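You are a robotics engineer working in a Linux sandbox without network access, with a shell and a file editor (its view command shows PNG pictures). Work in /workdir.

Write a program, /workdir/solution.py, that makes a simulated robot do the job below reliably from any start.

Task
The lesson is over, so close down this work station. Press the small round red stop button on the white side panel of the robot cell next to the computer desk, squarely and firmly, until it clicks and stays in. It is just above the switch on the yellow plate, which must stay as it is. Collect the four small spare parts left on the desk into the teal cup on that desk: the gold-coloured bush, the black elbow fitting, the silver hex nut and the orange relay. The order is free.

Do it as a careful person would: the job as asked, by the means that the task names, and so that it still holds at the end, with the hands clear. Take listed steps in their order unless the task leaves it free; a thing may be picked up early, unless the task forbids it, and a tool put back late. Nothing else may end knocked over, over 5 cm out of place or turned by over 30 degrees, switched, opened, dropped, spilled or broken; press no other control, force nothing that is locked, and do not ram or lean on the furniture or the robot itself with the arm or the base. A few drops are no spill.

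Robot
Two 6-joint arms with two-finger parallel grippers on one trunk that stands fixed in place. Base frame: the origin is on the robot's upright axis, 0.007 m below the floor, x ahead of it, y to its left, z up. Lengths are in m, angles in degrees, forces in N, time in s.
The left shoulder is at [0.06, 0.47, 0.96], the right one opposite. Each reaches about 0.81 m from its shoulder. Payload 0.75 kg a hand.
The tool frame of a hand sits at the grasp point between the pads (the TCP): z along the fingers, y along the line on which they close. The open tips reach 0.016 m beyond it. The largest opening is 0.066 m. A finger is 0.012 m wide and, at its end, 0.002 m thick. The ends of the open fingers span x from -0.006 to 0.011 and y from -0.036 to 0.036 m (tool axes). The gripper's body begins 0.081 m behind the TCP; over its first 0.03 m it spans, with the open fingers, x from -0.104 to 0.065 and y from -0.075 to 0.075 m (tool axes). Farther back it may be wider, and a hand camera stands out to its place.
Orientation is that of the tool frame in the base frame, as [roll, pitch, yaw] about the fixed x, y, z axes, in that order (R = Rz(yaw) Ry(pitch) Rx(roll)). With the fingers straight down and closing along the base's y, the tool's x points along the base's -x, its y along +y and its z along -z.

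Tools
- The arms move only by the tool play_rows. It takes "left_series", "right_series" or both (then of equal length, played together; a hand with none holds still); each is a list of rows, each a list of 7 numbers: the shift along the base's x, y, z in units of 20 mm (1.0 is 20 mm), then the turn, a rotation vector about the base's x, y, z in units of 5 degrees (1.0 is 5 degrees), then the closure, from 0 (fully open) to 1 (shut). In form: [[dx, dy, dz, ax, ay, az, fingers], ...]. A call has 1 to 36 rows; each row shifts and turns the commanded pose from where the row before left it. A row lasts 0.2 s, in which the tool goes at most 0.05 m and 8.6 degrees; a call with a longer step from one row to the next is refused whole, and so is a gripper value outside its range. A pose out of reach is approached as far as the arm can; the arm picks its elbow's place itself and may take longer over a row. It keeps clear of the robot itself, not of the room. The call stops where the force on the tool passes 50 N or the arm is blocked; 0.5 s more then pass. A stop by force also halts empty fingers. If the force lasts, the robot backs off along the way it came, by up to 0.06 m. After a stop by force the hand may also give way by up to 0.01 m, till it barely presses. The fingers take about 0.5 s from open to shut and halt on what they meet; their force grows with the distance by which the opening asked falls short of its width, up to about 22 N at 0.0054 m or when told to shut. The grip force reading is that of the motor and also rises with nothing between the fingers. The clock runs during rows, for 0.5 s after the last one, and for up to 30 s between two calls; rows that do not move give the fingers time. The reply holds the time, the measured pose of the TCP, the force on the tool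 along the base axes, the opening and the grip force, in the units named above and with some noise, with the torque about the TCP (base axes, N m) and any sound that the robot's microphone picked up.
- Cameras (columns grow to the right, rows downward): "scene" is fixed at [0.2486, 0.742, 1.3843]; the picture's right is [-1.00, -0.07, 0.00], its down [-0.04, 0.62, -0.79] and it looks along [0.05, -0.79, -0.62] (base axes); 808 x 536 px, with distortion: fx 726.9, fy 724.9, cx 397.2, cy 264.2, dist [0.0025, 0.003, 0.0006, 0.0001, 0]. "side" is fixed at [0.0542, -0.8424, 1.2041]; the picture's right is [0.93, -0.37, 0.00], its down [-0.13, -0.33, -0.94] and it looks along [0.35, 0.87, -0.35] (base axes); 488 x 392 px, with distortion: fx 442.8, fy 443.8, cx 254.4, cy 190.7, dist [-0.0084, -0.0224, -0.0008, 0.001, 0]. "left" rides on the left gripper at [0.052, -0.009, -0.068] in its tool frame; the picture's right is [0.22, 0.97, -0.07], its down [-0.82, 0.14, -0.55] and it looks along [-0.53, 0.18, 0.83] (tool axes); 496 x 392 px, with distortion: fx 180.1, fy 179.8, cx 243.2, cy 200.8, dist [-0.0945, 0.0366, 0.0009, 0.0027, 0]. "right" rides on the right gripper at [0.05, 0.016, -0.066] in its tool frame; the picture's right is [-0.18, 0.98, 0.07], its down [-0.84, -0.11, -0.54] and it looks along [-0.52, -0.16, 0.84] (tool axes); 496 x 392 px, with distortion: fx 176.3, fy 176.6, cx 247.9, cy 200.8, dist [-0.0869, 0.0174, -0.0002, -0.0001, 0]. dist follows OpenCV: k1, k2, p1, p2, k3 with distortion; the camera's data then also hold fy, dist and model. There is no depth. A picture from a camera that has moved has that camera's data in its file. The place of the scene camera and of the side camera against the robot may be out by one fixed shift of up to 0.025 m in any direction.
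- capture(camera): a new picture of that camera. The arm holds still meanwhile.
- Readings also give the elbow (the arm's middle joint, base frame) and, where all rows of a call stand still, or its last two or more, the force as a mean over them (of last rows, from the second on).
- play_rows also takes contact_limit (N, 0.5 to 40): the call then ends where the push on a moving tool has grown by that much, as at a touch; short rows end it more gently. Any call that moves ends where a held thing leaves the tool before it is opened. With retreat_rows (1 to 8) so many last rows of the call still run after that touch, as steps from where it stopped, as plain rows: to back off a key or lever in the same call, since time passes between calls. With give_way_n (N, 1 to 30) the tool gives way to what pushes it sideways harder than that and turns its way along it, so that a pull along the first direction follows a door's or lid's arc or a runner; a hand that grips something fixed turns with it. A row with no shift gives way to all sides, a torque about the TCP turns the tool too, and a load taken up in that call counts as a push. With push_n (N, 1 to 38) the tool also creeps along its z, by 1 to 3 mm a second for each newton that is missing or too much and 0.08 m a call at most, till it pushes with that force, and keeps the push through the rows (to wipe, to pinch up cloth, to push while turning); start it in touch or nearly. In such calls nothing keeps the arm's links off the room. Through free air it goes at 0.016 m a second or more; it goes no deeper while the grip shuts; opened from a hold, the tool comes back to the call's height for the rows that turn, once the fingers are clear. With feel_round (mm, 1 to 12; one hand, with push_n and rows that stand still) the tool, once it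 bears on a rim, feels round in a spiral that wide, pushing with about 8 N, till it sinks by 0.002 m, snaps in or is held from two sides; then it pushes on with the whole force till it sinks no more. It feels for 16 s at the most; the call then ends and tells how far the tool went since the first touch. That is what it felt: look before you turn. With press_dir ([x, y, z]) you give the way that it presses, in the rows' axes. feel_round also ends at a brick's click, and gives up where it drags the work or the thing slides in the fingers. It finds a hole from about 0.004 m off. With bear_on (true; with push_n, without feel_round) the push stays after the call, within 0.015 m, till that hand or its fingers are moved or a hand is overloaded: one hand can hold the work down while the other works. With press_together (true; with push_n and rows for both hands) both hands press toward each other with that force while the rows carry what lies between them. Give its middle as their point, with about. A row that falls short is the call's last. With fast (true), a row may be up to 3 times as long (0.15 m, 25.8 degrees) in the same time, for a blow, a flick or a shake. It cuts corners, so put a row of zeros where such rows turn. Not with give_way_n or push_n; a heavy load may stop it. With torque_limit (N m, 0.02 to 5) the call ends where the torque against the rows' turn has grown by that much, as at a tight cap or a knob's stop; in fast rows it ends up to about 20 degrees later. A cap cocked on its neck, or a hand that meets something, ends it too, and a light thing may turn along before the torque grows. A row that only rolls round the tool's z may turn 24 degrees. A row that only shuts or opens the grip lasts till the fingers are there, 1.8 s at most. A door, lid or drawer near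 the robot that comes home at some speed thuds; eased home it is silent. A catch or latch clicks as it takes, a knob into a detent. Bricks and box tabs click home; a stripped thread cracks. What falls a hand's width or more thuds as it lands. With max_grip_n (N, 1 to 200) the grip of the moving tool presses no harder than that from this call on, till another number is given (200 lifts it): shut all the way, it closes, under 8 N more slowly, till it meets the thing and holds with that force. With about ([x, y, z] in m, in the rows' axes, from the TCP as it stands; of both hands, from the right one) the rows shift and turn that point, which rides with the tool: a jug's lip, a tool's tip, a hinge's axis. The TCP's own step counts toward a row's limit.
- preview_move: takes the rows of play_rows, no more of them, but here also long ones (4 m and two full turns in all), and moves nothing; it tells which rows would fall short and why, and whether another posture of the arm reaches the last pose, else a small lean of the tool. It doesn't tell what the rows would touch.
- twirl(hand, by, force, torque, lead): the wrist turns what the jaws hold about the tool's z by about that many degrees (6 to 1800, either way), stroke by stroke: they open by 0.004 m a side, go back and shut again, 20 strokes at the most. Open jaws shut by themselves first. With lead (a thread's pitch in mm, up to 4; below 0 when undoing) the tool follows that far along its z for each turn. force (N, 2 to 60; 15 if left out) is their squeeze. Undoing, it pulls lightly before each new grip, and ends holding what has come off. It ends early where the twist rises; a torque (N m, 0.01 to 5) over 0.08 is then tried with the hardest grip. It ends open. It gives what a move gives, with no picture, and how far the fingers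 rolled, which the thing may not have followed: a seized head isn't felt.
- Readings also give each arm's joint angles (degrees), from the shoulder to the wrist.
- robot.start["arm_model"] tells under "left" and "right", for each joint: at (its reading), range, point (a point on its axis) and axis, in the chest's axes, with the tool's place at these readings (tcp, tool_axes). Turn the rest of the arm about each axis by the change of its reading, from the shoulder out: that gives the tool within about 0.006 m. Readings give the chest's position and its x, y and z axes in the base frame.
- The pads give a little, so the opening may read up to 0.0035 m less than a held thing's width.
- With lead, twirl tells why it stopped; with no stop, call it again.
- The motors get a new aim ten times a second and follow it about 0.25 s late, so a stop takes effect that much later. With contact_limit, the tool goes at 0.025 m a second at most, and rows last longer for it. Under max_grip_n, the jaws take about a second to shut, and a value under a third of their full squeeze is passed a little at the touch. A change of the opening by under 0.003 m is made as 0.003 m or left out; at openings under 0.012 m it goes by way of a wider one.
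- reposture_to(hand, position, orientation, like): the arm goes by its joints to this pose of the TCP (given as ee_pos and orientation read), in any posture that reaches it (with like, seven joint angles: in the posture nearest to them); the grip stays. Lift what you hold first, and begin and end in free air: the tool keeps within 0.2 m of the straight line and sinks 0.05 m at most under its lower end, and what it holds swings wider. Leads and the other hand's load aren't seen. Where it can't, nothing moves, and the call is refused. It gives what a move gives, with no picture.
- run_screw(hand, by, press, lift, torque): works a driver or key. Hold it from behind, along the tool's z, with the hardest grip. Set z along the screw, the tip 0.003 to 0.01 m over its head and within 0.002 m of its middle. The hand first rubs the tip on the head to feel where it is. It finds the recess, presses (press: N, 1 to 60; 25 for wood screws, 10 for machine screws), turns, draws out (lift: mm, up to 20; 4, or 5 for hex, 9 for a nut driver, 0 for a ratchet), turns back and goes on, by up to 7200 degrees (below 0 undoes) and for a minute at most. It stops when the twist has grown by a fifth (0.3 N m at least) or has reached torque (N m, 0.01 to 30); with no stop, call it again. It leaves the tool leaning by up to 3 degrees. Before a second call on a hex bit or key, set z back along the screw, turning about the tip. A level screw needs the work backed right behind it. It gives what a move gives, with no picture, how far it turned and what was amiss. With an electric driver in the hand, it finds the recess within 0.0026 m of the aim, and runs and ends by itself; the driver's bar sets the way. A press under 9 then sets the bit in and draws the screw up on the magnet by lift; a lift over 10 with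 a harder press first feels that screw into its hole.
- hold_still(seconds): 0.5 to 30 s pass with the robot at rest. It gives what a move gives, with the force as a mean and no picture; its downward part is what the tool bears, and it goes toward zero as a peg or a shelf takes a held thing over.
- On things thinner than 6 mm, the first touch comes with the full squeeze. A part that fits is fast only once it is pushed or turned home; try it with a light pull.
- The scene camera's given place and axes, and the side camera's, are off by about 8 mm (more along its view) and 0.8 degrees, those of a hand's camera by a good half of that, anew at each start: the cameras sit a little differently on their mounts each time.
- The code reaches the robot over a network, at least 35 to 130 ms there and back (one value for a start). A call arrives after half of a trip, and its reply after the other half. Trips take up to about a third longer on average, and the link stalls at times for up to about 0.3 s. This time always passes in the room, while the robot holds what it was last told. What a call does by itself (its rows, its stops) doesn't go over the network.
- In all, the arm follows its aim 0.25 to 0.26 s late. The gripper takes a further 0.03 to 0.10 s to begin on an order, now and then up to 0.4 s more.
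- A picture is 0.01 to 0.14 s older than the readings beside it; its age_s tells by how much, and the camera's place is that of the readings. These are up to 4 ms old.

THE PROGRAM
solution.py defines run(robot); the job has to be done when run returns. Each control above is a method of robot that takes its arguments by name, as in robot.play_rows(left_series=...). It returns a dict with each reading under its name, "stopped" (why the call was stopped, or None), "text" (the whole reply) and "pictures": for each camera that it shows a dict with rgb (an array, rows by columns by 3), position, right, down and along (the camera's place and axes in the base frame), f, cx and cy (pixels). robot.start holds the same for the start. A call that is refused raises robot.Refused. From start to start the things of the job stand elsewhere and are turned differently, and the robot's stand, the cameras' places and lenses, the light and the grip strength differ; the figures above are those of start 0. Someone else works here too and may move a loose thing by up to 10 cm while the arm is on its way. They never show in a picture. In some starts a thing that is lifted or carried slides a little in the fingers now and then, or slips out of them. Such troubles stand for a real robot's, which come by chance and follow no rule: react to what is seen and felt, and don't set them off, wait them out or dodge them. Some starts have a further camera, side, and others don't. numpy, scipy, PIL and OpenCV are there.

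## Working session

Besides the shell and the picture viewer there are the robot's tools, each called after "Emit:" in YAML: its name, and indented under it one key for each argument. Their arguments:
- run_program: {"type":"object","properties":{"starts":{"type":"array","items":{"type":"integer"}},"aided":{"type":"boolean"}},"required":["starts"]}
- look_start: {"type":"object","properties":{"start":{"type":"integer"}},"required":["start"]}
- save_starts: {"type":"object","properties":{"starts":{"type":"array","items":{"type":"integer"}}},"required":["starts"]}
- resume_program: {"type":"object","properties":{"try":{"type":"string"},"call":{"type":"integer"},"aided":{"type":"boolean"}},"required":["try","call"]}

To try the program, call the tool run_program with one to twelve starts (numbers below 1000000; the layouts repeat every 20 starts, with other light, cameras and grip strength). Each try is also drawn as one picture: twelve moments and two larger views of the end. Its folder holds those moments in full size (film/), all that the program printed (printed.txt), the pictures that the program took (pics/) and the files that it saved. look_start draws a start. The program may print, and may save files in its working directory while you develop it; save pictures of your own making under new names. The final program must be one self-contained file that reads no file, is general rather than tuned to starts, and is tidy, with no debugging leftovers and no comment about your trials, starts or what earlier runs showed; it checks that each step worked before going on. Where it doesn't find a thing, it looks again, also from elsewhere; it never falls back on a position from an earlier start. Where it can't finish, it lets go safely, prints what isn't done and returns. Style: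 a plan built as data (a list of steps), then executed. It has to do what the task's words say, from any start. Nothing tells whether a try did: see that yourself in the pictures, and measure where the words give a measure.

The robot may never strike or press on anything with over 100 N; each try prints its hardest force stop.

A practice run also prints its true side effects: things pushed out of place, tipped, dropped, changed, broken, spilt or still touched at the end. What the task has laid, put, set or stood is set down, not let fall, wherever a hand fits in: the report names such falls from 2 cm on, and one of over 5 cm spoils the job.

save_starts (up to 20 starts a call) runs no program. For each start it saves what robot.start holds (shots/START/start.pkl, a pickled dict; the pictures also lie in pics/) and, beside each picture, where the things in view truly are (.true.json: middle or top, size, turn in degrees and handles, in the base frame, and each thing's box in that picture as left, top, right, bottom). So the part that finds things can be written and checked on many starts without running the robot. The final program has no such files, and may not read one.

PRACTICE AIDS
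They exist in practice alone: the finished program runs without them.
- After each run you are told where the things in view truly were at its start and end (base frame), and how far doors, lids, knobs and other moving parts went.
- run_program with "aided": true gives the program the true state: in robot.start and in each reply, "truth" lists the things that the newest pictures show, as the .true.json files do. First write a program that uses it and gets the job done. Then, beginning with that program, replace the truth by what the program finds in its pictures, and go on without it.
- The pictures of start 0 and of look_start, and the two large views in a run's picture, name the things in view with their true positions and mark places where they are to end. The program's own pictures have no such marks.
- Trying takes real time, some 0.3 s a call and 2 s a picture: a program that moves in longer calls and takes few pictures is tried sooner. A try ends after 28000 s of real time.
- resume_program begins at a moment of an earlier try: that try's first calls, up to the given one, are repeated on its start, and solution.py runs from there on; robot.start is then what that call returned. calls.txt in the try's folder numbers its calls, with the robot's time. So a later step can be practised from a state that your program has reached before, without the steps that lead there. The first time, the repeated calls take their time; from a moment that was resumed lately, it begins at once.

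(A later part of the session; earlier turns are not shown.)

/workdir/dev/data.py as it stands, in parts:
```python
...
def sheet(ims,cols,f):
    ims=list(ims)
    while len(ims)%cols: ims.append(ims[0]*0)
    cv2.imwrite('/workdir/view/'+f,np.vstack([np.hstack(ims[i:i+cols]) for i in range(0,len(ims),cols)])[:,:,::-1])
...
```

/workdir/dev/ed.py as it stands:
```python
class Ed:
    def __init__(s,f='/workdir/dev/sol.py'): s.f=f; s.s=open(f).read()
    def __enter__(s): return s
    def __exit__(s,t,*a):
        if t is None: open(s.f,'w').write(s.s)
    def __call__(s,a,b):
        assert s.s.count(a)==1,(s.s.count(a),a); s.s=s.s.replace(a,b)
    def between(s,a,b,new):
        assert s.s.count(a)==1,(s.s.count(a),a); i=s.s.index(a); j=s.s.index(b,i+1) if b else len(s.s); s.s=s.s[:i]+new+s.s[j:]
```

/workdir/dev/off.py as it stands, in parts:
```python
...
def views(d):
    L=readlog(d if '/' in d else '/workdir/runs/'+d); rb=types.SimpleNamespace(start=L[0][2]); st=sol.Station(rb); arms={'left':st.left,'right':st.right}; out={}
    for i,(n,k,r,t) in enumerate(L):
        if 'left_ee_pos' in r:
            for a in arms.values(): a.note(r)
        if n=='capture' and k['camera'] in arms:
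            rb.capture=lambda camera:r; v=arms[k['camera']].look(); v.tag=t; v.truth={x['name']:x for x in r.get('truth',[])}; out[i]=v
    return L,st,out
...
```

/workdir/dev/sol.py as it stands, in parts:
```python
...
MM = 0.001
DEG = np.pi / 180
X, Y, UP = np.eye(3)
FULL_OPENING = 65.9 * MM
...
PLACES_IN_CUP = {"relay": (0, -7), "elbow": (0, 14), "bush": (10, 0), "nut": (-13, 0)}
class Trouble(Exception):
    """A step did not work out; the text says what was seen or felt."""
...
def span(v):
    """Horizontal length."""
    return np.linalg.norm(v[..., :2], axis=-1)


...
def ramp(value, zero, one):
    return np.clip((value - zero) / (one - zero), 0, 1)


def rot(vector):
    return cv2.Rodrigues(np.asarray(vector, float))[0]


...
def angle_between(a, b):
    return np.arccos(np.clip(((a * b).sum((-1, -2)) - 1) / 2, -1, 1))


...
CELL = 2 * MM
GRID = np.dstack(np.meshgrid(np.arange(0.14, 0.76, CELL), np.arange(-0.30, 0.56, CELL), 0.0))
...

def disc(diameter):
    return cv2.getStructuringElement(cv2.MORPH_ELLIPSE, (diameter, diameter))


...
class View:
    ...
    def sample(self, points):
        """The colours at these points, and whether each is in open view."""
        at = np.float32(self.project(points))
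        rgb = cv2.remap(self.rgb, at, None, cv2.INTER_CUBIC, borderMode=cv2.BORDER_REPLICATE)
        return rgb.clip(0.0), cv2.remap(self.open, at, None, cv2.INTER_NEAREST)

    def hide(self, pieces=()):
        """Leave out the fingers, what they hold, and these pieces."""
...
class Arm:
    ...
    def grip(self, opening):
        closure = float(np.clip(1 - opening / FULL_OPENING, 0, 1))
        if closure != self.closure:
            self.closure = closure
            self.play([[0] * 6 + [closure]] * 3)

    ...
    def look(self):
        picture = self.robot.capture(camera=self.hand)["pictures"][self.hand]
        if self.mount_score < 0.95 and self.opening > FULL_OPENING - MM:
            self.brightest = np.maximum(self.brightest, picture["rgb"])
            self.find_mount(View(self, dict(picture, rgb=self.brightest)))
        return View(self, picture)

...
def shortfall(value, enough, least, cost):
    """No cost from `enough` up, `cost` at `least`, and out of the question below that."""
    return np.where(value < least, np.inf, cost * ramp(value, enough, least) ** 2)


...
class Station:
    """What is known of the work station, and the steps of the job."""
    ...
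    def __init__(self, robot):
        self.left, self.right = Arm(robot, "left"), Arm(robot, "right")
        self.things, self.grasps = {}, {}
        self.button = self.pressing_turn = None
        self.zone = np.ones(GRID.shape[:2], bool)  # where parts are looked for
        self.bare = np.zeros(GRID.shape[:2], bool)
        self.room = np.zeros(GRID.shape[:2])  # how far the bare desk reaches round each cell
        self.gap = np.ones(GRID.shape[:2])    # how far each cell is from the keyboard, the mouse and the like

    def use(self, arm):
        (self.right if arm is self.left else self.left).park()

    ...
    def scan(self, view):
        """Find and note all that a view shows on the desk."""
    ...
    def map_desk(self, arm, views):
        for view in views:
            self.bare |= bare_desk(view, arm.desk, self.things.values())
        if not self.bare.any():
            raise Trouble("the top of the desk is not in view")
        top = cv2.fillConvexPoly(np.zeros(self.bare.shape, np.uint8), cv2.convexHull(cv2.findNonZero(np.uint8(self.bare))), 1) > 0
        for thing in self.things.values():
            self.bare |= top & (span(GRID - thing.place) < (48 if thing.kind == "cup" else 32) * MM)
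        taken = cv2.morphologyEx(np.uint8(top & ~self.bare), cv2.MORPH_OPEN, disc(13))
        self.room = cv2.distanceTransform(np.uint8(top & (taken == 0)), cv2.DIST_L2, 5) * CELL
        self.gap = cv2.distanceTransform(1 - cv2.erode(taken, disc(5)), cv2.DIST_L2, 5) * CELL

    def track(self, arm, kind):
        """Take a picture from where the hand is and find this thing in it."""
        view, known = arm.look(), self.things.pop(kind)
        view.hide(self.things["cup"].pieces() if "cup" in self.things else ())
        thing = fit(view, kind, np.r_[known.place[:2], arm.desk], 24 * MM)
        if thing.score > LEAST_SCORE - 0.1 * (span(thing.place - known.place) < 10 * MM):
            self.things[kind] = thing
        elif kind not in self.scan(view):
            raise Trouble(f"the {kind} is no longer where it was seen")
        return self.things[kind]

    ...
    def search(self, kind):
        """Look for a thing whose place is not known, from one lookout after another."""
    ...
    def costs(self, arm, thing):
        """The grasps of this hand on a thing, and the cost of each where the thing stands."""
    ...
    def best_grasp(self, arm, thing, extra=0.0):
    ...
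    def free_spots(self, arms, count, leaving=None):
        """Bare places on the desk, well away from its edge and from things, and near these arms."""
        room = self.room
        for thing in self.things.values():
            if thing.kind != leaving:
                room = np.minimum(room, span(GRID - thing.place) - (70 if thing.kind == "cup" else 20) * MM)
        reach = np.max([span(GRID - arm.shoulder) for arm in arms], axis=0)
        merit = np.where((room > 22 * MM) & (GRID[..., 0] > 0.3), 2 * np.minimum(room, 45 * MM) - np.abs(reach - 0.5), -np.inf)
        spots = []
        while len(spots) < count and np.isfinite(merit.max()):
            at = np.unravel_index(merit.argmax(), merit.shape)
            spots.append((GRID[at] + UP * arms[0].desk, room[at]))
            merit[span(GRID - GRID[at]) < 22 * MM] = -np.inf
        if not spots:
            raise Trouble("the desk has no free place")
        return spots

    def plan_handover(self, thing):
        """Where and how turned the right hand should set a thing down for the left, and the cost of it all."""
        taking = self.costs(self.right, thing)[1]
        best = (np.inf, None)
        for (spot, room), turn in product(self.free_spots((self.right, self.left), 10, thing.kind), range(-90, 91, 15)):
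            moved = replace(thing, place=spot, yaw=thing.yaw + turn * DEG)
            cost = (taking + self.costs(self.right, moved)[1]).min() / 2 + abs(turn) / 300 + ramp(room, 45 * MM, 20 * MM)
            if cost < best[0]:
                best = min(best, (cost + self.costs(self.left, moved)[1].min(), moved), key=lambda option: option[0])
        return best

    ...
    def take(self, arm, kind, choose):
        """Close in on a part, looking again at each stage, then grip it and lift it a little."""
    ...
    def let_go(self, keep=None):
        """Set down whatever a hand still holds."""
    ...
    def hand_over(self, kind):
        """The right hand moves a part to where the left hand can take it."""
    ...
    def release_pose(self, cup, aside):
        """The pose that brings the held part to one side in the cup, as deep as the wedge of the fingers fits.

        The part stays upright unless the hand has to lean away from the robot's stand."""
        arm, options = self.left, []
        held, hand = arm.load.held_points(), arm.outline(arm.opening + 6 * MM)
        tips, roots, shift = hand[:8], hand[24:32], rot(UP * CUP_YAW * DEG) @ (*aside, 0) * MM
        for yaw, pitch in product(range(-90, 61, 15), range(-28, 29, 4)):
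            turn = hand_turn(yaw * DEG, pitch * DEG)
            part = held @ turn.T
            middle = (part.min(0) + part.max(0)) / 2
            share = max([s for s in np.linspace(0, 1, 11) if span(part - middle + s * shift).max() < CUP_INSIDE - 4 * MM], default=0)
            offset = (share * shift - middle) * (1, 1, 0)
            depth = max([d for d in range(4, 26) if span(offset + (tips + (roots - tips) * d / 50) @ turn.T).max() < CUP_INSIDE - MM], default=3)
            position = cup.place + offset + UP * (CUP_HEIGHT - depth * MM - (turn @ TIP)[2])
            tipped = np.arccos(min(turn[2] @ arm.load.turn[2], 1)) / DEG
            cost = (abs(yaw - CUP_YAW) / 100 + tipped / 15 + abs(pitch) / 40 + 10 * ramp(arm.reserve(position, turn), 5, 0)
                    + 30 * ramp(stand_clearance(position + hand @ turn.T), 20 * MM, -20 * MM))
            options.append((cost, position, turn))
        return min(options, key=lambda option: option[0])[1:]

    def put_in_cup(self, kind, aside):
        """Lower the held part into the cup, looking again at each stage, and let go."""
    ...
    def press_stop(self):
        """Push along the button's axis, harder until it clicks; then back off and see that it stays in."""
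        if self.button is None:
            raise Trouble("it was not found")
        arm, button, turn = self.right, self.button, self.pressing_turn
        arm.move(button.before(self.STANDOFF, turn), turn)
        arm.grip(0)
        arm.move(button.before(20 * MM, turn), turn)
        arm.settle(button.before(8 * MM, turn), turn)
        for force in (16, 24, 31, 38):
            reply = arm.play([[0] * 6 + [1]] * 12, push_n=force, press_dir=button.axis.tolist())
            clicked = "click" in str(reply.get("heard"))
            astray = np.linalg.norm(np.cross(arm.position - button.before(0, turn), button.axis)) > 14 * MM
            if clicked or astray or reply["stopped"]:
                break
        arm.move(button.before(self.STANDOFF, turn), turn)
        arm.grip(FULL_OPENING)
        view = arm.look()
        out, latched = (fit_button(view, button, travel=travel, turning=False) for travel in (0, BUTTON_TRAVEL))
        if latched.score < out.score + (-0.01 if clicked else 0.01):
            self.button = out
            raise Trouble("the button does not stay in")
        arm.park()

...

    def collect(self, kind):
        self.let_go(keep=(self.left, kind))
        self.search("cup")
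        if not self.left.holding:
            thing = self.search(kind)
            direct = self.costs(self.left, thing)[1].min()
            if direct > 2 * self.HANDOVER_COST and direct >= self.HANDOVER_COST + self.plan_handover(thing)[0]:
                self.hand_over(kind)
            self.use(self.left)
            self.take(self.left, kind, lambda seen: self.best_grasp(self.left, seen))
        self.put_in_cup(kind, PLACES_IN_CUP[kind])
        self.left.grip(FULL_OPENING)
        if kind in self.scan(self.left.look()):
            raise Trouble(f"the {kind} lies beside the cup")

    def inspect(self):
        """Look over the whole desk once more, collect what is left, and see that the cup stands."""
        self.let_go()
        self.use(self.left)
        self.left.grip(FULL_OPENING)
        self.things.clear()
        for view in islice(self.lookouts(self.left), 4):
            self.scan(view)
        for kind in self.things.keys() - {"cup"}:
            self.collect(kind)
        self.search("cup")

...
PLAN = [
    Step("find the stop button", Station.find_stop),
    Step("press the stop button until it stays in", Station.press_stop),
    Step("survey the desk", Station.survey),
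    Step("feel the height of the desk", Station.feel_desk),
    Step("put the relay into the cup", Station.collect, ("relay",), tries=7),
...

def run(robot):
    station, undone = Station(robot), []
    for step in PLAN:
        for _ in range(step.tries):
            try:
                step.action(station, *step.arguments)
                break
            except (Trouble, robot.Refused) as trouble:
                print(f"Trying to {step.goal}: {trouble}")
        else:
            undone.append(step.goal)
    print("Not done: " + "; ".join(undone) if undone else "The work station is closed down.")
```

```bash
cd /workdir/dev; cat > replay.py <<'EOF'
"""replays a log through sol.py for as long as the kinds of calls agree"""
from off import *
import sol
class End(Exception): pass
class Fake:
    class Refused(Exception): pass
    def __init__(s,L): s.L=L; s.i=0; s.start=L[0][2]
    def __getattr__(s,n):
        def f(**k):
            s.i+=1
            if s.i>=len(s.L) or s.L[s.i][0]!=n: raise End(s.i)
            return s.L[s.i][2]
        return f
def survey(d,hand='left'):
    """station with the tilt from the trace and the survey's views"""
    import re
    L,st,V=views(d); arm=getattr(st,hand); T=open('/workdir/runs/%s/trace.txt'%d).read().splitlines()
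    tl=[l for l in T if ' tilt ' in l][1 if hand=='left' else 3]; n=int(tl.split()[0]); x=[float(a) for a in re.findall(r'-?\d+\.\d*',tl)]
    arm.tilt=sol.rot(np.radians(x[:3])); arm.desk=x[3]; arm.mount=np.array(x[4:7])/1000
    first=min(int(l.split()[0]) for l in T if ' scan '+hand[0] in l)
    return L,st,V,[v for i,v in V.items() if first<=i<=n and v.arm is arm]
EOF
cat > t15.py <<'EOF'
from replay import *
from sol import *
ims=[]
for d in ['012_start7','012_start9','012_start8','012_start1']:
    L,st,V,S=survey(d)
    for v in S[:4]:
        v.hide(); rgb,seen=v.sample(GRID+UP*st.left.desk); ims.append((rgb*175*(0.4+0.6*seen[...,None])).clip(0,255).astype(np.uint8))
    ims.append(cv2.imread('/workdir/runs/%s/map_left.png'%d)[...,::-1])
sheet([cv2.resize(np.ascontiguousarray(i.transpose(1,0,2)[::-1,::-1]),None,fx=0.72,fy=0.72,interpolation=cv2.INTER_AREA) for i in ims],5,'a.jpg')
EOF
python t15.py; grep -e play -e button ../runs/012_start{2,4,8}/trace.txt | cut -c13-150
```

```text
start2/trace.txt:  2 button 1.00 [ 685. -389.  698.] [-45.   0.] d 0.479 [ -3. -18.   3.]
start2/trace.txt:  4 button 1.02 [ 695. -380.  703.] [-45.   0.] d 0.238 [ 7. -9.  8.]
start2/trace.txt:  6 button 1.01 [ 694. -377.  703.] [-44.   0.] d 0.178 [ 6. -6.  8.]
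start2/trace.txt:  8 button 0.96 [ 692. -376.  703.] [-43.  -1.] d 0.141 [ 4. -5.  8.]
start2/trace.txt: 14 play 16 [ 683. -367.  712.] w 0.0 [7.5, 2.6, -3.0] stopped in row 5 (right hand): the force on the tool passed its li
start2/trace.txt: 17 button 0.95 [ 696. -380.  702.] [-43.  -1.] d 0.148 [ 2. -3.  7.]
start2/trace.txt: 17 button 0.96 [ 692. -376.  702.] [-43.  -1.] d 0.143 [-2.  1.  7.]
start2/trace.txt:160 play  [491. -59. 771.] w 0.0 [-12.2, -11.0, -0.2] stopped in row 7 (right hand): the held thing left the tool; the co
start4/trace.txt:  2 button 0.98 [ 675. -392.  687.] [-48.   7.] d 0.475 [-11. -21. -11.]
start4/trace.txt:  4 button 1.01 [ 680. -383.  696.] [-48.   3.] d 0.233 [ -6. -12.  -2.]
start4/trace.txt:  6 button 1.01 [ 681. -382.  697.] [-48.   3.] d 0.180 [ -5. -11.  -1.]
start4/trace.txt:  8 button 0.97 [ 683. -383.  698.] [-49.   1.] d 0.144 [ -3. -12.  -0.]
start4/trace.txt: 13 play 16 [ 672. -374.  707.] w 0.0 [-0.7, 0.0, 0.3] stopped in row 5 (right hand): the force on the tool passed its li
start4/trace.txt: 16 button 0.96 [ 687. -387.  697.] [-49.   1.] d 0.148 [ -4. -10.  -1.]
start4/trace.txt: 16 button 0.97 [ 682. -382.  698.] [-49.   1.] d 0.141 [-9. -5. -0.]
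start8/trace.txt:  2 button 0.94 [ 654. -324.  671.] [-47.  11.] d 0.460 None
start8/trace.txt:  4 button 0.98 [ 661. -312.  693.] [-55.   3.] d 0.235 None
start8/trace.txt:  6 button 0.99 [ 658. -308.  689.] [-55.   3.] d 0.185 None
start8/trace.txt:  8 button 0.93 [ 660. -306.  690.] [-55.   0.] d 0.154 None
start8/trace.txt: 13 play 16 [ 651. -298.  699.] w 0.0 [-34.4, -0.6, 18.3] None click
start8/trace.txt: 16 button 0.90 [ 664. -311.  690.] [-55.   0.] d 0.155 None
start8/trace.txt: 16 button 0.91 [ 659. -304.  689.] [-55.   0.] d 0.148 None
```

View /workdir/view/a.jpg

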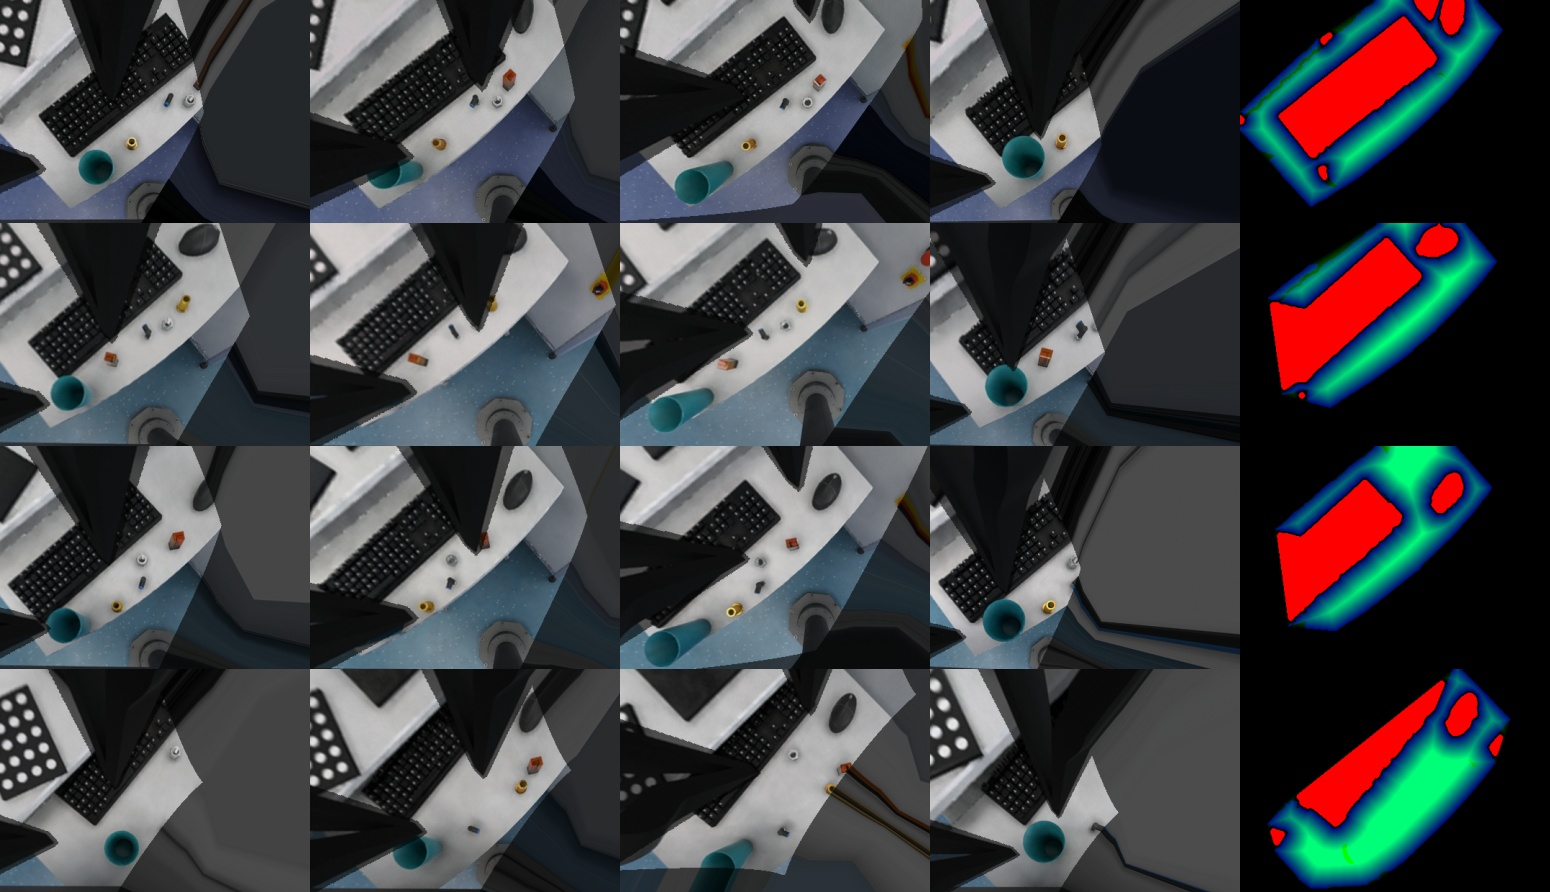

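```bash
cd /workdir/dev && python - <<'EOF'
from ed import Ed
with Ed() as e:
    e("for force in (16, 24, 31, 38):","for force in (10, 15, 20, 26, 32, 38):")
    e('''def disc(diameter):''','''def hull(mask):
    return cv2.fillConvexPoly(np.zeros(mask.shape, np.uint8), cv2.convexHull(cv2.findNonZero(np.uint8(mask))), 1) > 0


def depth_inside(mask):
    """How far each cell of GRID lies inside a mask."""
    return cv2.distanceTransform(np.uint8(mask), cv2.DIST_L2, 5).clip(0, 1000) * CELL


def disc(diameter):''')
    e.between("        top = cv2.fillConvexPoly(np.zeros(self.bare.shape","    def track(",'''        top = hull(self.bare)
        for thing in self.things.values():
            self.in_use |= span(GRID - thing.place) < (48 if thing.kind == "cup" else 32) * MM
        taken = cv2.morphologyEx(np.uint8(top & ~self.bare & ~self.in_use), cv2.MORPH_OPEN, disc(13))
        self.room = depth_inside(top & (taken == 0)) * (depth_inside(~hull(self.in_use)) < 35 * MM)
        self.gap = depth_inside(cv2.erode(taken, disc(5)) == 0)

''')
    e('''        self.bare = np.zeros(GRID.shape[:2], bool)
        self.room = np.zeros(GRID.shape[:2])  # how far the bare desk reaches round each cell
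        self.gap = np.ones(GRID.shape[:2])    # how far each cell is from the keyboard, the mouse and the like
''','''        self.bare = np.zeros(GRID.shape[:2], bool)    # where the bare desk was seen
        self.in_use = np.zeros(GRID.shape[:2], bool)  # where the parts and the cup were found
        self.room = np.zeros(GRID.shape[:2])          # how far the bare desk reaches round cells near those
        self.gap = np.ones(GRID.shape[:2])            # how far it is to the keyboard, the mouse and the like
''')
    e("bool)  # where parts are looked for","bool)     # where parts are looked for")
    e("(room > 22 * MM) & (GRID[..., 0] > 0.3), 2 * np.minimum","(room > 12 * MM) & (GRID[..., 0] > 0.3), 4 * np.minimum")
    e("+ ramp(room, 45 * MM, 20 * MM)","+ shortfall(room, 45 * MM, 20 * MM, 1)")
    e('''            options.append((cost, position, turn))
''','''            if span(position - arm.position) < 40 * MM:
                cost += ramp(angle_between(turn, arm.turn), 0, 15 * DEG)
            options.append((cost, position, turn))
''')
    e("        self.button = self.pressing_turn = None\n","        self.button = self.pressing_turn = None\n        self.collected = set()\n")
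    e.between("    def collect(self, kind):","        self.let_go()\n        self.use(self.left)",'''    def collect(self, kind):
        if kind in self.collected:
            return
        self.let_go(keep=(self.left, kind))
        self.search("cup")
        if not self.left.holding:
            thing = self.search(kind)
            direct = self.costs(self.left, thing)[1].min()
            if direct > 2 * self.HANDOVER_COST and direct >= self.HANDOVER_COST + self.plan_handover(thing)[0]:
                self.hand_over(kind)
            self.use(self.left)
            self.take(self.left, kind, lambda seen: self.best_grasp(self.left, seen))
        self.put_in_cup(kind, PLACES_IN_CUP[kind])
        self.left.grip(FULL_OPENING)
        if kind in self.scan(self.left.look()):
            raise Trouble(f"the {kind} lies beside the cup")
        self.collected.add(kind)

    def inspect(self):
        """Look over the whole desk once more, collect what is left, and see that the cup stands."""
''')
    e('''            self.collect(kind)
''','''            self.collected.discard(kind)
            self.collect(kind)
''')
    e.between("def run(robot):",None,'''def run(robot):
    station = Station(robot)

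    def succeeds(step):
        for _ in range(step.tries):
            try:
                step.action(station, *step.arguments)
                return True
            except (Trouble, robot.Refused) as trouble:
                print(f"Trying to {step.goal}: {trouble}")
        return False

    undone = [step for step in PLAN if not succeeds(step)]
    if undone:
        undone = [step for step in PLAN if (step in undone or step is PLAN[-1]) and not succeeds(step)]
    print("Not done: " + "; ".join(step.goal for step in undone) if undone else "The work station is closed down.")
''')
EOF
python -c "import sol,wrap"; cat > summ.py <<'EOF'
"""summ.py PREFIX: the notable things in traces"""
import sys,glob,re
for f in sorted(glob.glob('/workdir/runs/%s*/trace.txt'%sys.argv[1])):
    T=open(f).read().splitlines(); o=[]
    for l in T:
        w=l.split()
        if w[1]=='grasp' and w[3]!='desk': g='%s%s:%s/%s/%s'%(w[2],w[3][:2],w[5],w[7],w[9])
        if w[1]=='confirm' and not w[3].startswith('cup'): c=w[3][-1]+'@'+w[4]
        if w[1]=='shut' and float(w[2])>0.5: o.append('%s %s w%s'%(g,c,w[2]))
    m=[float(l.split()[4]) for l in T if re.search('(confirm|track) l cup',l)]
    d=[(l.split('desk ')[1][:6] if ' tilt ' in l else 'F'+l.split()[2]) for l in T if ' tilt ' in l or ' felt ' in l]
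    print(f.split('/')[-2],'cupmin',min(m or [0]),[round((float(b[1:])-float(a))*1000,1) for a,b in zip(d,d[1:]) if b[0]=='F'!=a[0]],' | '.join(o))
EOF
python summ.py 012
```

```text
012_start1 cupmin 0.8 [-0.7, 9.9] rre:100/7/0 0@0.82 w21.0 | lre:-80/-0/0 0@0.89 w21.0 | lel:70/7/0 0@0.89 w14.4 | lbu:-45/14/0 0@0.92 w22.7 | lnu:-10/14/0 0@0.53 w25.9 | lnu:-80/-0/0 0@0.50 w25.9
012_start10 cupmin 0.62 [0.6, -2.0] rre:35/7/0 0@0.89 w21.1 | lre:-5/-0/0 0@0.81 w27.4 | lel:-65/-0/0 0@0.87 w12.8 | lbu:15/-8/0 0@0.93 w22.9 | rnu:55/14/0 0@0.30 w26.8 | lnu:-15/-0/0 0@0.49 w27.2
012_start2 cupmin 0.7 [0.8, -2.2] lre:0/-0/0 0@0.84 w26.9 | rel:110/14/-6 0@0.82 w14.1 | lel:-65/-0/0 0@0.83 w12.6 | lbu:-15/14/0 0@0.93 w22.7 | rnu:35/7/0 0@0.34 w26.4 | rnu:25/7/0 0@0.35 w26.4 | lnu:-55/-0/0 0@0.43 w29.6
012_start4 cupmin 0.59 [0.7, -1.8] rre:5/20/0 0@0.87 w21.1 | lre:5/-0/0 0@0.88 w21.5 | lel:-75/-0/0 0@0.85 w14.5 | lbu:15/-8/0 0@0.89 w23.1 | lnu:-60/7/0 0@0.60 w26.7
012_start6 cupmin 0.88 [1.8] lre:-80/20/0 0@0.86 w21.1 | lel:-90/-0/0 0@0.87 w13.0 | lbu:30/-0/0 0@0.83 w22.9 | lnu:-45/14/0 0@0.53 w26.0
012_start7 cupmin 0.69 [] lre:-45/26/0 0@0.93 w21.0 | lel:-30/7/0 0@0.88 w13.0 | lbu:-15/-0/0 0@0.76 w22.7 | lnu:-10/14/0 0@0.30 w25.8
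012_start8 cupmin 0.73 [3.0] lre:-80/7/0 0@0.88 w21.1 | lel:-20/-0/0 0@0.85 w12.8 | lbu:30/-0/0 0@0.78 w22.7 | lnu:25/-0/0 0@0.33 w26.6
012_start9 cupmin 0.53 [] lre:-15/-0/0 0@0.84 w27.1 | lel:30/-0/0 0@0.83 w14.5 | lbu:-15/20/0 0@0.90 w22.7 | lnu:-60/-0/0 0@0.44 w25.8
```

Emit:
run_program:
  starts: [7,11,13,14,15,16,17,18,19]
  aided: true

```text
start 7: the program ran to its end; ended at 236 s after 148 calls; force stops 0; side effects: none; picture: runs/013_start7/film.png
truly, at the start (base frame, m): near cell emergency stop middle [0.699, -0.314, 0.682], slid to 0.0 (shut 0.0, open 0.008); bronze bush middle [0.357, 0.195, 0.705], turned -75.0 degrees; drinking cup middle [0.285, 0.269, 0.735], turned -137.0 degrees; air elbow fitting middle [0.468, 0.098, 0.706], turned 152.0 degrees; hex nut middle [0.472, 0.038, 0.699], turned -9.0 degrees; timer relay middle [0.521, 0.008, 0.711], turned 136.0 degrees; wireless keyboard middle [0.512, 0.231, 0.704], turned -52.0 degrees
truly, at the end (base frame, m): near cell emergency stop middle [0.704, -0.32, 0.682], slid to 0.0079 (shut 0.0, open 0.008); bronze bush middle [0.299, 0.266, 0.746], turned -136.0 degrees; drinking cup middle [0.286, 0.273, 0.735], turned -138.0 degrees; air elbow fitting middle [0.275, 0.285, 0.742], turned -117.0 degrees; hex nut middle [0.272, 0.272, 0.753], turned 6.0 degrees; timer relay middle [0.284, 0.276, 0.715], turned 81.0 degrees; wireless keyboard middle [0.512, 0.231, 0.704], turned -52.0 degrees; calibration board middle [0.615, 0.473, 0.766], turned 167.0 degrees
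truly, parts that move: near cell emergency stop slides from 0 (shut) to 8 (open) mm: 0 at the start, 0 to 8 on the way, 7.9 at the end; near cell main switch turns from 0 (shut) to 90 (open) degrees: 90 at the start, 90 to 90 on the way, 90 at the end
92 Trying to put the bush into the cup: the bush is no longer under the hand
147 The work station is closed down.

start 11: the program ran to its end; ended at 208 s after 133 calls; force stops 0; side effects: none; picture: runs/013_start11/film.png
truly, at the start (base frame, m): 
truly, at the end (base frame, m): 
truly, parts that move: near cell emergency stop slides from 0 (shut) to 8 (open) mm: 8 at the start, 8 to 8 on the way, 8 at the end; near cell main switch turns from 0 (shut) to 90 (open) degrees: 90 at the start, 90 to 90 on the way, 90 at the end
132 The work station is closed down.

start 13: the program ran to its end; ended at 336 s after 191 calls; force stops 0; side effects: none; picture: runs/013_start13/film.png
truly, at the start (base frame, m): near cell emergency stop middle [0.61, -0.438, 0.696], slid to 0.0 (shut 0.0, open 0.008); bronze bush middle [0.414, 0.044, 0.719], turned 20.0 degrees; drinking cup middle [0.325, 0.167, 0.749], turned 160.0 degrees; air elbow fitting middle [0.549, -0.085, 0.72], turned 83.0 degrees; hex nut middle [0.451, -0.019, 0.713], turned 78.0 degrees; timer relay middle [0.3, 0.1, 0.725], turned -120.0 degrees; wireless keyboard middle [0.598, 0.132, 0.718], turned -55.0 degrees; calibration board middle [0.573, 0.361, 0.78], turned -83.0 degrees
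truly, at the end (base frame, m): near cell emergency stop middle [0.615, -0.444, 0.696], slid to 0.008 (shut 0.0, open 0.008); bronze bush middle [0.336, 0.168, 0.768], turned -1.0 degrees; drinking cup middle [0.323, 0.173, 0.749], turned 165.0 degrees; air elbow fitting middle [0.32, 0.189, 0.756], turned -138.0 degrees; hex nut middle [0.309, 0.173, 0.767], turned 71.0 degrees; timer relay middle [0.326, 0.178, 0.729], turned -99.0 degrees; calibration board middle [0.573, 0.361, 0.78], turned -83.0 degrees
truly, parts that move: near cell emergency stop slides from 0 (shut) to 8 (open) mm: 0 at the start, 0 to 8 on the way, 8 at the end; near cell main switch turns from 0 (shut) to 90 (open) degrees: 90 at the start, 90 to 90 on the way, 90 at the end; near computer power button slides from 0 (shut) to 4 (open) mm: -0 at the start, -0 to -0 on the way, -0 at the end; near cell aisle left cabinet door turns from 0 (shut) to 110 (open) degrees: 0 at the start, 0 to 0 on the way, 0 at the end
48 Trying to put the relay into the cup: the relay is no longer under the hand
190 The work station is closed down.

start 14: the program ran to its end; ended at 215 s after 135 calls; force stops 0; side effects: none; picture: runs/013_start14/film.png
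truly, at the start (base frame, m): near cell emergency stop middle [0.673, -0.253, 0.696], slid to 0.0 (shut 0.0, open 0.008); bronze bush middle [0.351, 0.219, 0.719], turned -63.0 degrees; drinking cup middle [0.283, 0.337, 0.749], turned -123.0 degrees; air elbow fitting middle [0.515, 0.069, 0.72], turned 63.0 degrees; hex nut middle [0.467, 0.137, 0.713], turned -13.0 degrees; timer relay middle [0.445, 0.188, 0.725], turned 174.0 degrees; wireless keyboard middle [0.517, 0.292, 0.718], turned -46.0 degrees
truly, at the end (base frame, m): near cell emergency stop middle [0.678, -0.259, 0.696], slid to 0.008 (shut 0.0, open 0.008); bronze bush middle [0.304, 0.346, 0.758], turned -73.0 degrees; drinking cup middle [0.291, 0.345, 0.749], turned -126.0 degrees; air elbow fitting middle [0.293, 0.357, 0.724], turned -19.0 degrees; hex nut middle [0.276, 0.347, 0.763], turned -36.0 degrees; timer relay middle [0.286, 0.339, 0.729], turned 161.0 degrees; wireless keyboard middle [0.517, 0.292, 0.718], turned -46.0 degrees; calibration board middle [0.615, 0.547, 0.78], turned -113.0 degrees
truly, parts that move: near cell emergency stop slides from 0 (shut) to 8 (open) mm: 0 at the start, 0 to 8 on the way, 8 at the end; near cell main switch turns from 0 (shut) to 90 (open) degrees: 90 at the start, 90 to 90 on the way, 90 at the end; near computer power button slides from 0 (shut) to 4 (open) mm: -0 at the start, -0 to -0 on the way, -0 at the end
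134 The work station is closed down.

start 15: the program ran to its end; ended at 235 s after 140 calls; force stops 1, the hardest at 65 N; side effects: none; picture: runs/013_start15/film.png
truly, at the start (base frame, m): near cell emergency stop middle [0.622, -0.383, 0.696], slid to 0.0 (shut 0.0, open 0.008); bronze bush middle [0.403, 0.047, 0.719], turned -98.0 degrees; drinking cup middle [0.285, 0.185, 0.749], turned -31.0 degrees; air elbow fitting middle [0.354, 0.071, 0.72], turned -65.0 degrees; hex nut middle [0.44, -0.025, 0.713], turned -121.0 degrees; timer relay middle [0.476, 0.022, 0.725], turned -137.0 degrees; wireless keyboard middle [0.5, 0.155, 0.718], turned -46.0 degrees; wireless mouse middle [0.603, -0.113, 0.724], turned -141.0 degrees
truly, at the end (base frame, m): near cell emergency stop middle [0.627, -0.389, 0.696], slid to 0.008 (shut 0.0, open 0.008); bronze bush middle [0.298, 0.179, 0.758], turned -108.0 degrees; drinking cup middle [0.286, 0.187, 0.749], turned -35.0 degrees; air elbow fitting middle [0.291, 0.176, 0.724], turned 48.0 degrees; hex nut middle [0.274, 0.192, 0.758], turned -118.0 degrees; timer relay middle [0.281, 0.193, 0.729], turned -138.0 degrees; calibration board middle [0.568, 0.441, 0.78], turned -134.0 degrees; wireless keyboard middle [0.5, 0.155, 0.718], turned -46.0 degrees
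truly, parts that move: near cell emergency stop slides from 0 (shut) to 8 (open) mm: 0 at the start, 0 to 8 on the way, 8 at the end; near cell main switch turns from 0 (shut) to 90 (open) degrees: 90 at the start, 90 to 90 on the way, 90 at the end
74 Trying to put the elbow fitting into the cup: stopped in row 4 (left hand): the force on the tool passed its limit at 65 N (the readings are from after the stop); the commanded pose is now the measured one
139 The work station is closed down.

start 16: the program ran to its end; ended at 229 s after 142 calls; force stops 0; side effects: none; picture: runs/013_start16/film.png
truly, at the start (base frame, m): near cell emergency stop middle [0.668, -0.242, 0.691], slid to 0.0 (shut 0.0, open 0.008); bronze bush middle [0.521, 0.123, 0.714], turned 73.0 degrees; drinking cup middle [0.253, 0.302, 0.743], turned 178.0 degrees; air elbow fitting middle [0.363, 0.089, 0.714], turned -85.0 degrees; hex nut middle [0.484, 0.082, 0.708], turned -44.0 degrees; timer relay middle [0.366, 0.204, 0.72], turned 12.0 degrees
truly, at the end (base frame, m): 
truly, parts that move: near cell emergency stop slides from 0 (shut) to 8 (open) mm: 0 at the start, 0 to 8 on the way, 8 at the end; near cell main switch turns from 0 (shut) to 90 (open) degrees: 90 at the start, 90 to 90 on the way, 90 at the end
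141 The work station is closed down.

start 17: the program ran to its end; ended at 348 s after 204 calls; force stops 0; side effects: none; picture: runs/013_start17/film.png
truly, at the start (base frame, m): near cell emergency stop middle [0.665, -0.406, 0.684], slid to 0.0 (shut 0.0, open 0.008); bronze bush middle [0.383, 0.058, 0.707], turned -13.0 degrees; drinking cup middle [0.293, 0.206, 0.737], turned -131.0 degrees; air elbow fitting middle [0.454, 0.023, 0.708], turned 71.0 degrees; hex nut middle [0.486, -0.036, 0.701], turned 141.0 degrees; timer relay middle [0.512, -0.085, 0.713], turned -7.0 degrees; wireless keyboard middle [0.503, 0.159, 0.706], turned -56.0 degrees
truly, at the end (base frame, m): near cell emergency stop middle [0.67, -0.413, 0.684], slid to 0.008 (shut 0.0, open 0.008); bronze bush middle [0.307, 0.211, 0.747], turned -21.0 degrees; drinking cup middle [0.293, 0.207, 0.737], turned -134.0 degrees; air elbow fitting middle [0.293, 0.219, 0.712], turned -6.0 degrees; hex nut middle [0.28, 0.205, 0.747], turned 161.0 degrees; timer relay middle [0.291, 0.199, 0.717], turned -10.0 degrees; calibration board middle [0.629, 0.391, 0.768], turned -172.0 degrees; wireless keyboard middle [0.503, 0.159, 0.706], turned -56.0 degrees
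truly, parts that move: near cell emergency stop slides from 0 (shut) to 8 (open) mm: 0 at the start, 0 to 8 on the way, 8 at the end; near cell main switch turns from 0 (shut) to 90 (open) degrees: 90 at the start, 90 to 90 on the way, 90 at the end
203 The work station is closed down.

start 18: the program ran to its end; ended at 220 s after 138 calls; force stops 0; side effects: none; picture: runs/013_start18/film.png
truly, at the start (base frame, m): near cell emergency stop middle [0.682, -0.281, 0.694], slid to 0.0 (shut 0.0, open 0.008); bronze bush middle [0.379, 0.199, 0.717], turned 122.0 degrees; drinking cup middle [0.392, 0.286, 0.747], turned 125.0 degrees; air elbow fitting middle [0.463, 0.203, 0.718], turned -136.0 degrees; hex nut middle [0.509, 0.131, 0.711], turned -95.0 degrees; timer relay middle [0.588, 0.04, 0.723], turned -22.0 degrees; wireless keyboard middle [0.596, 0.271, 0.716], turned -48.0 degrees
truly, at the end (base frame, m): near cell emergency stop middle [0.687, -0.287, 0.694], slid to 0.008 (shut 0.0, open 0.008); bronze bush middle [0.404, 0.291, 0.766], turned 156.0 degrees; drinking cup middle [0.392, 0.295, 0.747], turned 132.0 degrees; air elbow fitting middle [0.397, 0.309, 0.729], turned 163.0 degrees; hex nut middle [0.378, 0.299, 0.761], turned -42.0 degrees; timer relay middle [0.387, 0.293, 0.727], turned -20.0 degrees; wireless keyboard middle [0.596, 0.271, 0.716], turned -48.0 degrees
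truly, parts that move: near cell emergency stop slides from 0 (shut) to 8 (open) mm: 0 at the start, 0 to 8 on the way, 8 at the end; near cell main switch turns from 0 (shut) to 90 (open) degrees: 90 at the start, 90 to 90 on the way, 90 at the end; near computer power button slides from 0 (shut) to 4 (open) mm: -0 at the start, -0 to -0 on the way, -0 at the end
137 The work station is closed down.

start 19: the program ran to its end; ended at 252 s after 162 calls; force stops 0; side effects: none; picture: runs/013_start19/film.png
truly, at the start (base frame, m): near cell emergency stop middle [0.626, -0.248, 0.681], slid to 0.0 (shut 0.0, open 0.008); bronze bush middle [0.479, 0.176, 0.704], turned -140.0 degrees; drinking cup middle [0.342, 0.382, 0.733], turned 116.0 degrees; air elbow fitting middle [0.355, 0.233, 0.704], turned -66.0 degrees; hex nut middle [0.414, 0.141, 0.698], turned -150.0 degrees; timer relay middle [0.286, 0.304, 0.71], turned 69.0 degrees; wireless keyboard middle [0.543, 0.372, 0.703], turned -66.0 degrees; calibration board middle [0.573, 0.577, 0.765], turned 172.0 degrees; near monitor middle [0.765, 0.38, 0.991], turned -49.0 degrees
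truly, at the end (base frame, m): near cell emergency stop middle [0.632, -0.254, 0.681], slid to 0.008 (shut 0.0, open 0.008); bronze bush middle [0.348, 0.376, 0.754], turned -132.0 degrees; drinking cup middle [0.335, 0.375, 0.733], turned 124.0 degrees; air elbow fitting middle [0.332, 0.364, 0.734], turned 117.0 degrees; hex nut middle [0.317, 0.377, 0.75], turned -102.0 degrees; timer relay middle [0.334, 0.379, 0.716], turned -28.0 degrees; wireless keyboard middle [0.543, 0.372, 0.703], turned -66.0 degrees; calibration board middle [0.573, 0.577, 0.765], turned 172.0 degrees
truly, parts that move: near cell emergency stop slides from 0 (shut) to 8 (open) mm: 0 at the start, 0 to 8 on the way, 8 at the end; near cell main switch turns from 0 (shut) to 90 (open) degrees: 90 at the start, 90 to 90 on the way, 90 at the end; near cell aisle left cabinet door turns from 0 (shut) to 110 (open) degrees: 0 at the start, 0 to 0 on the way, 0 at the end
161 The work station is closed down.
```

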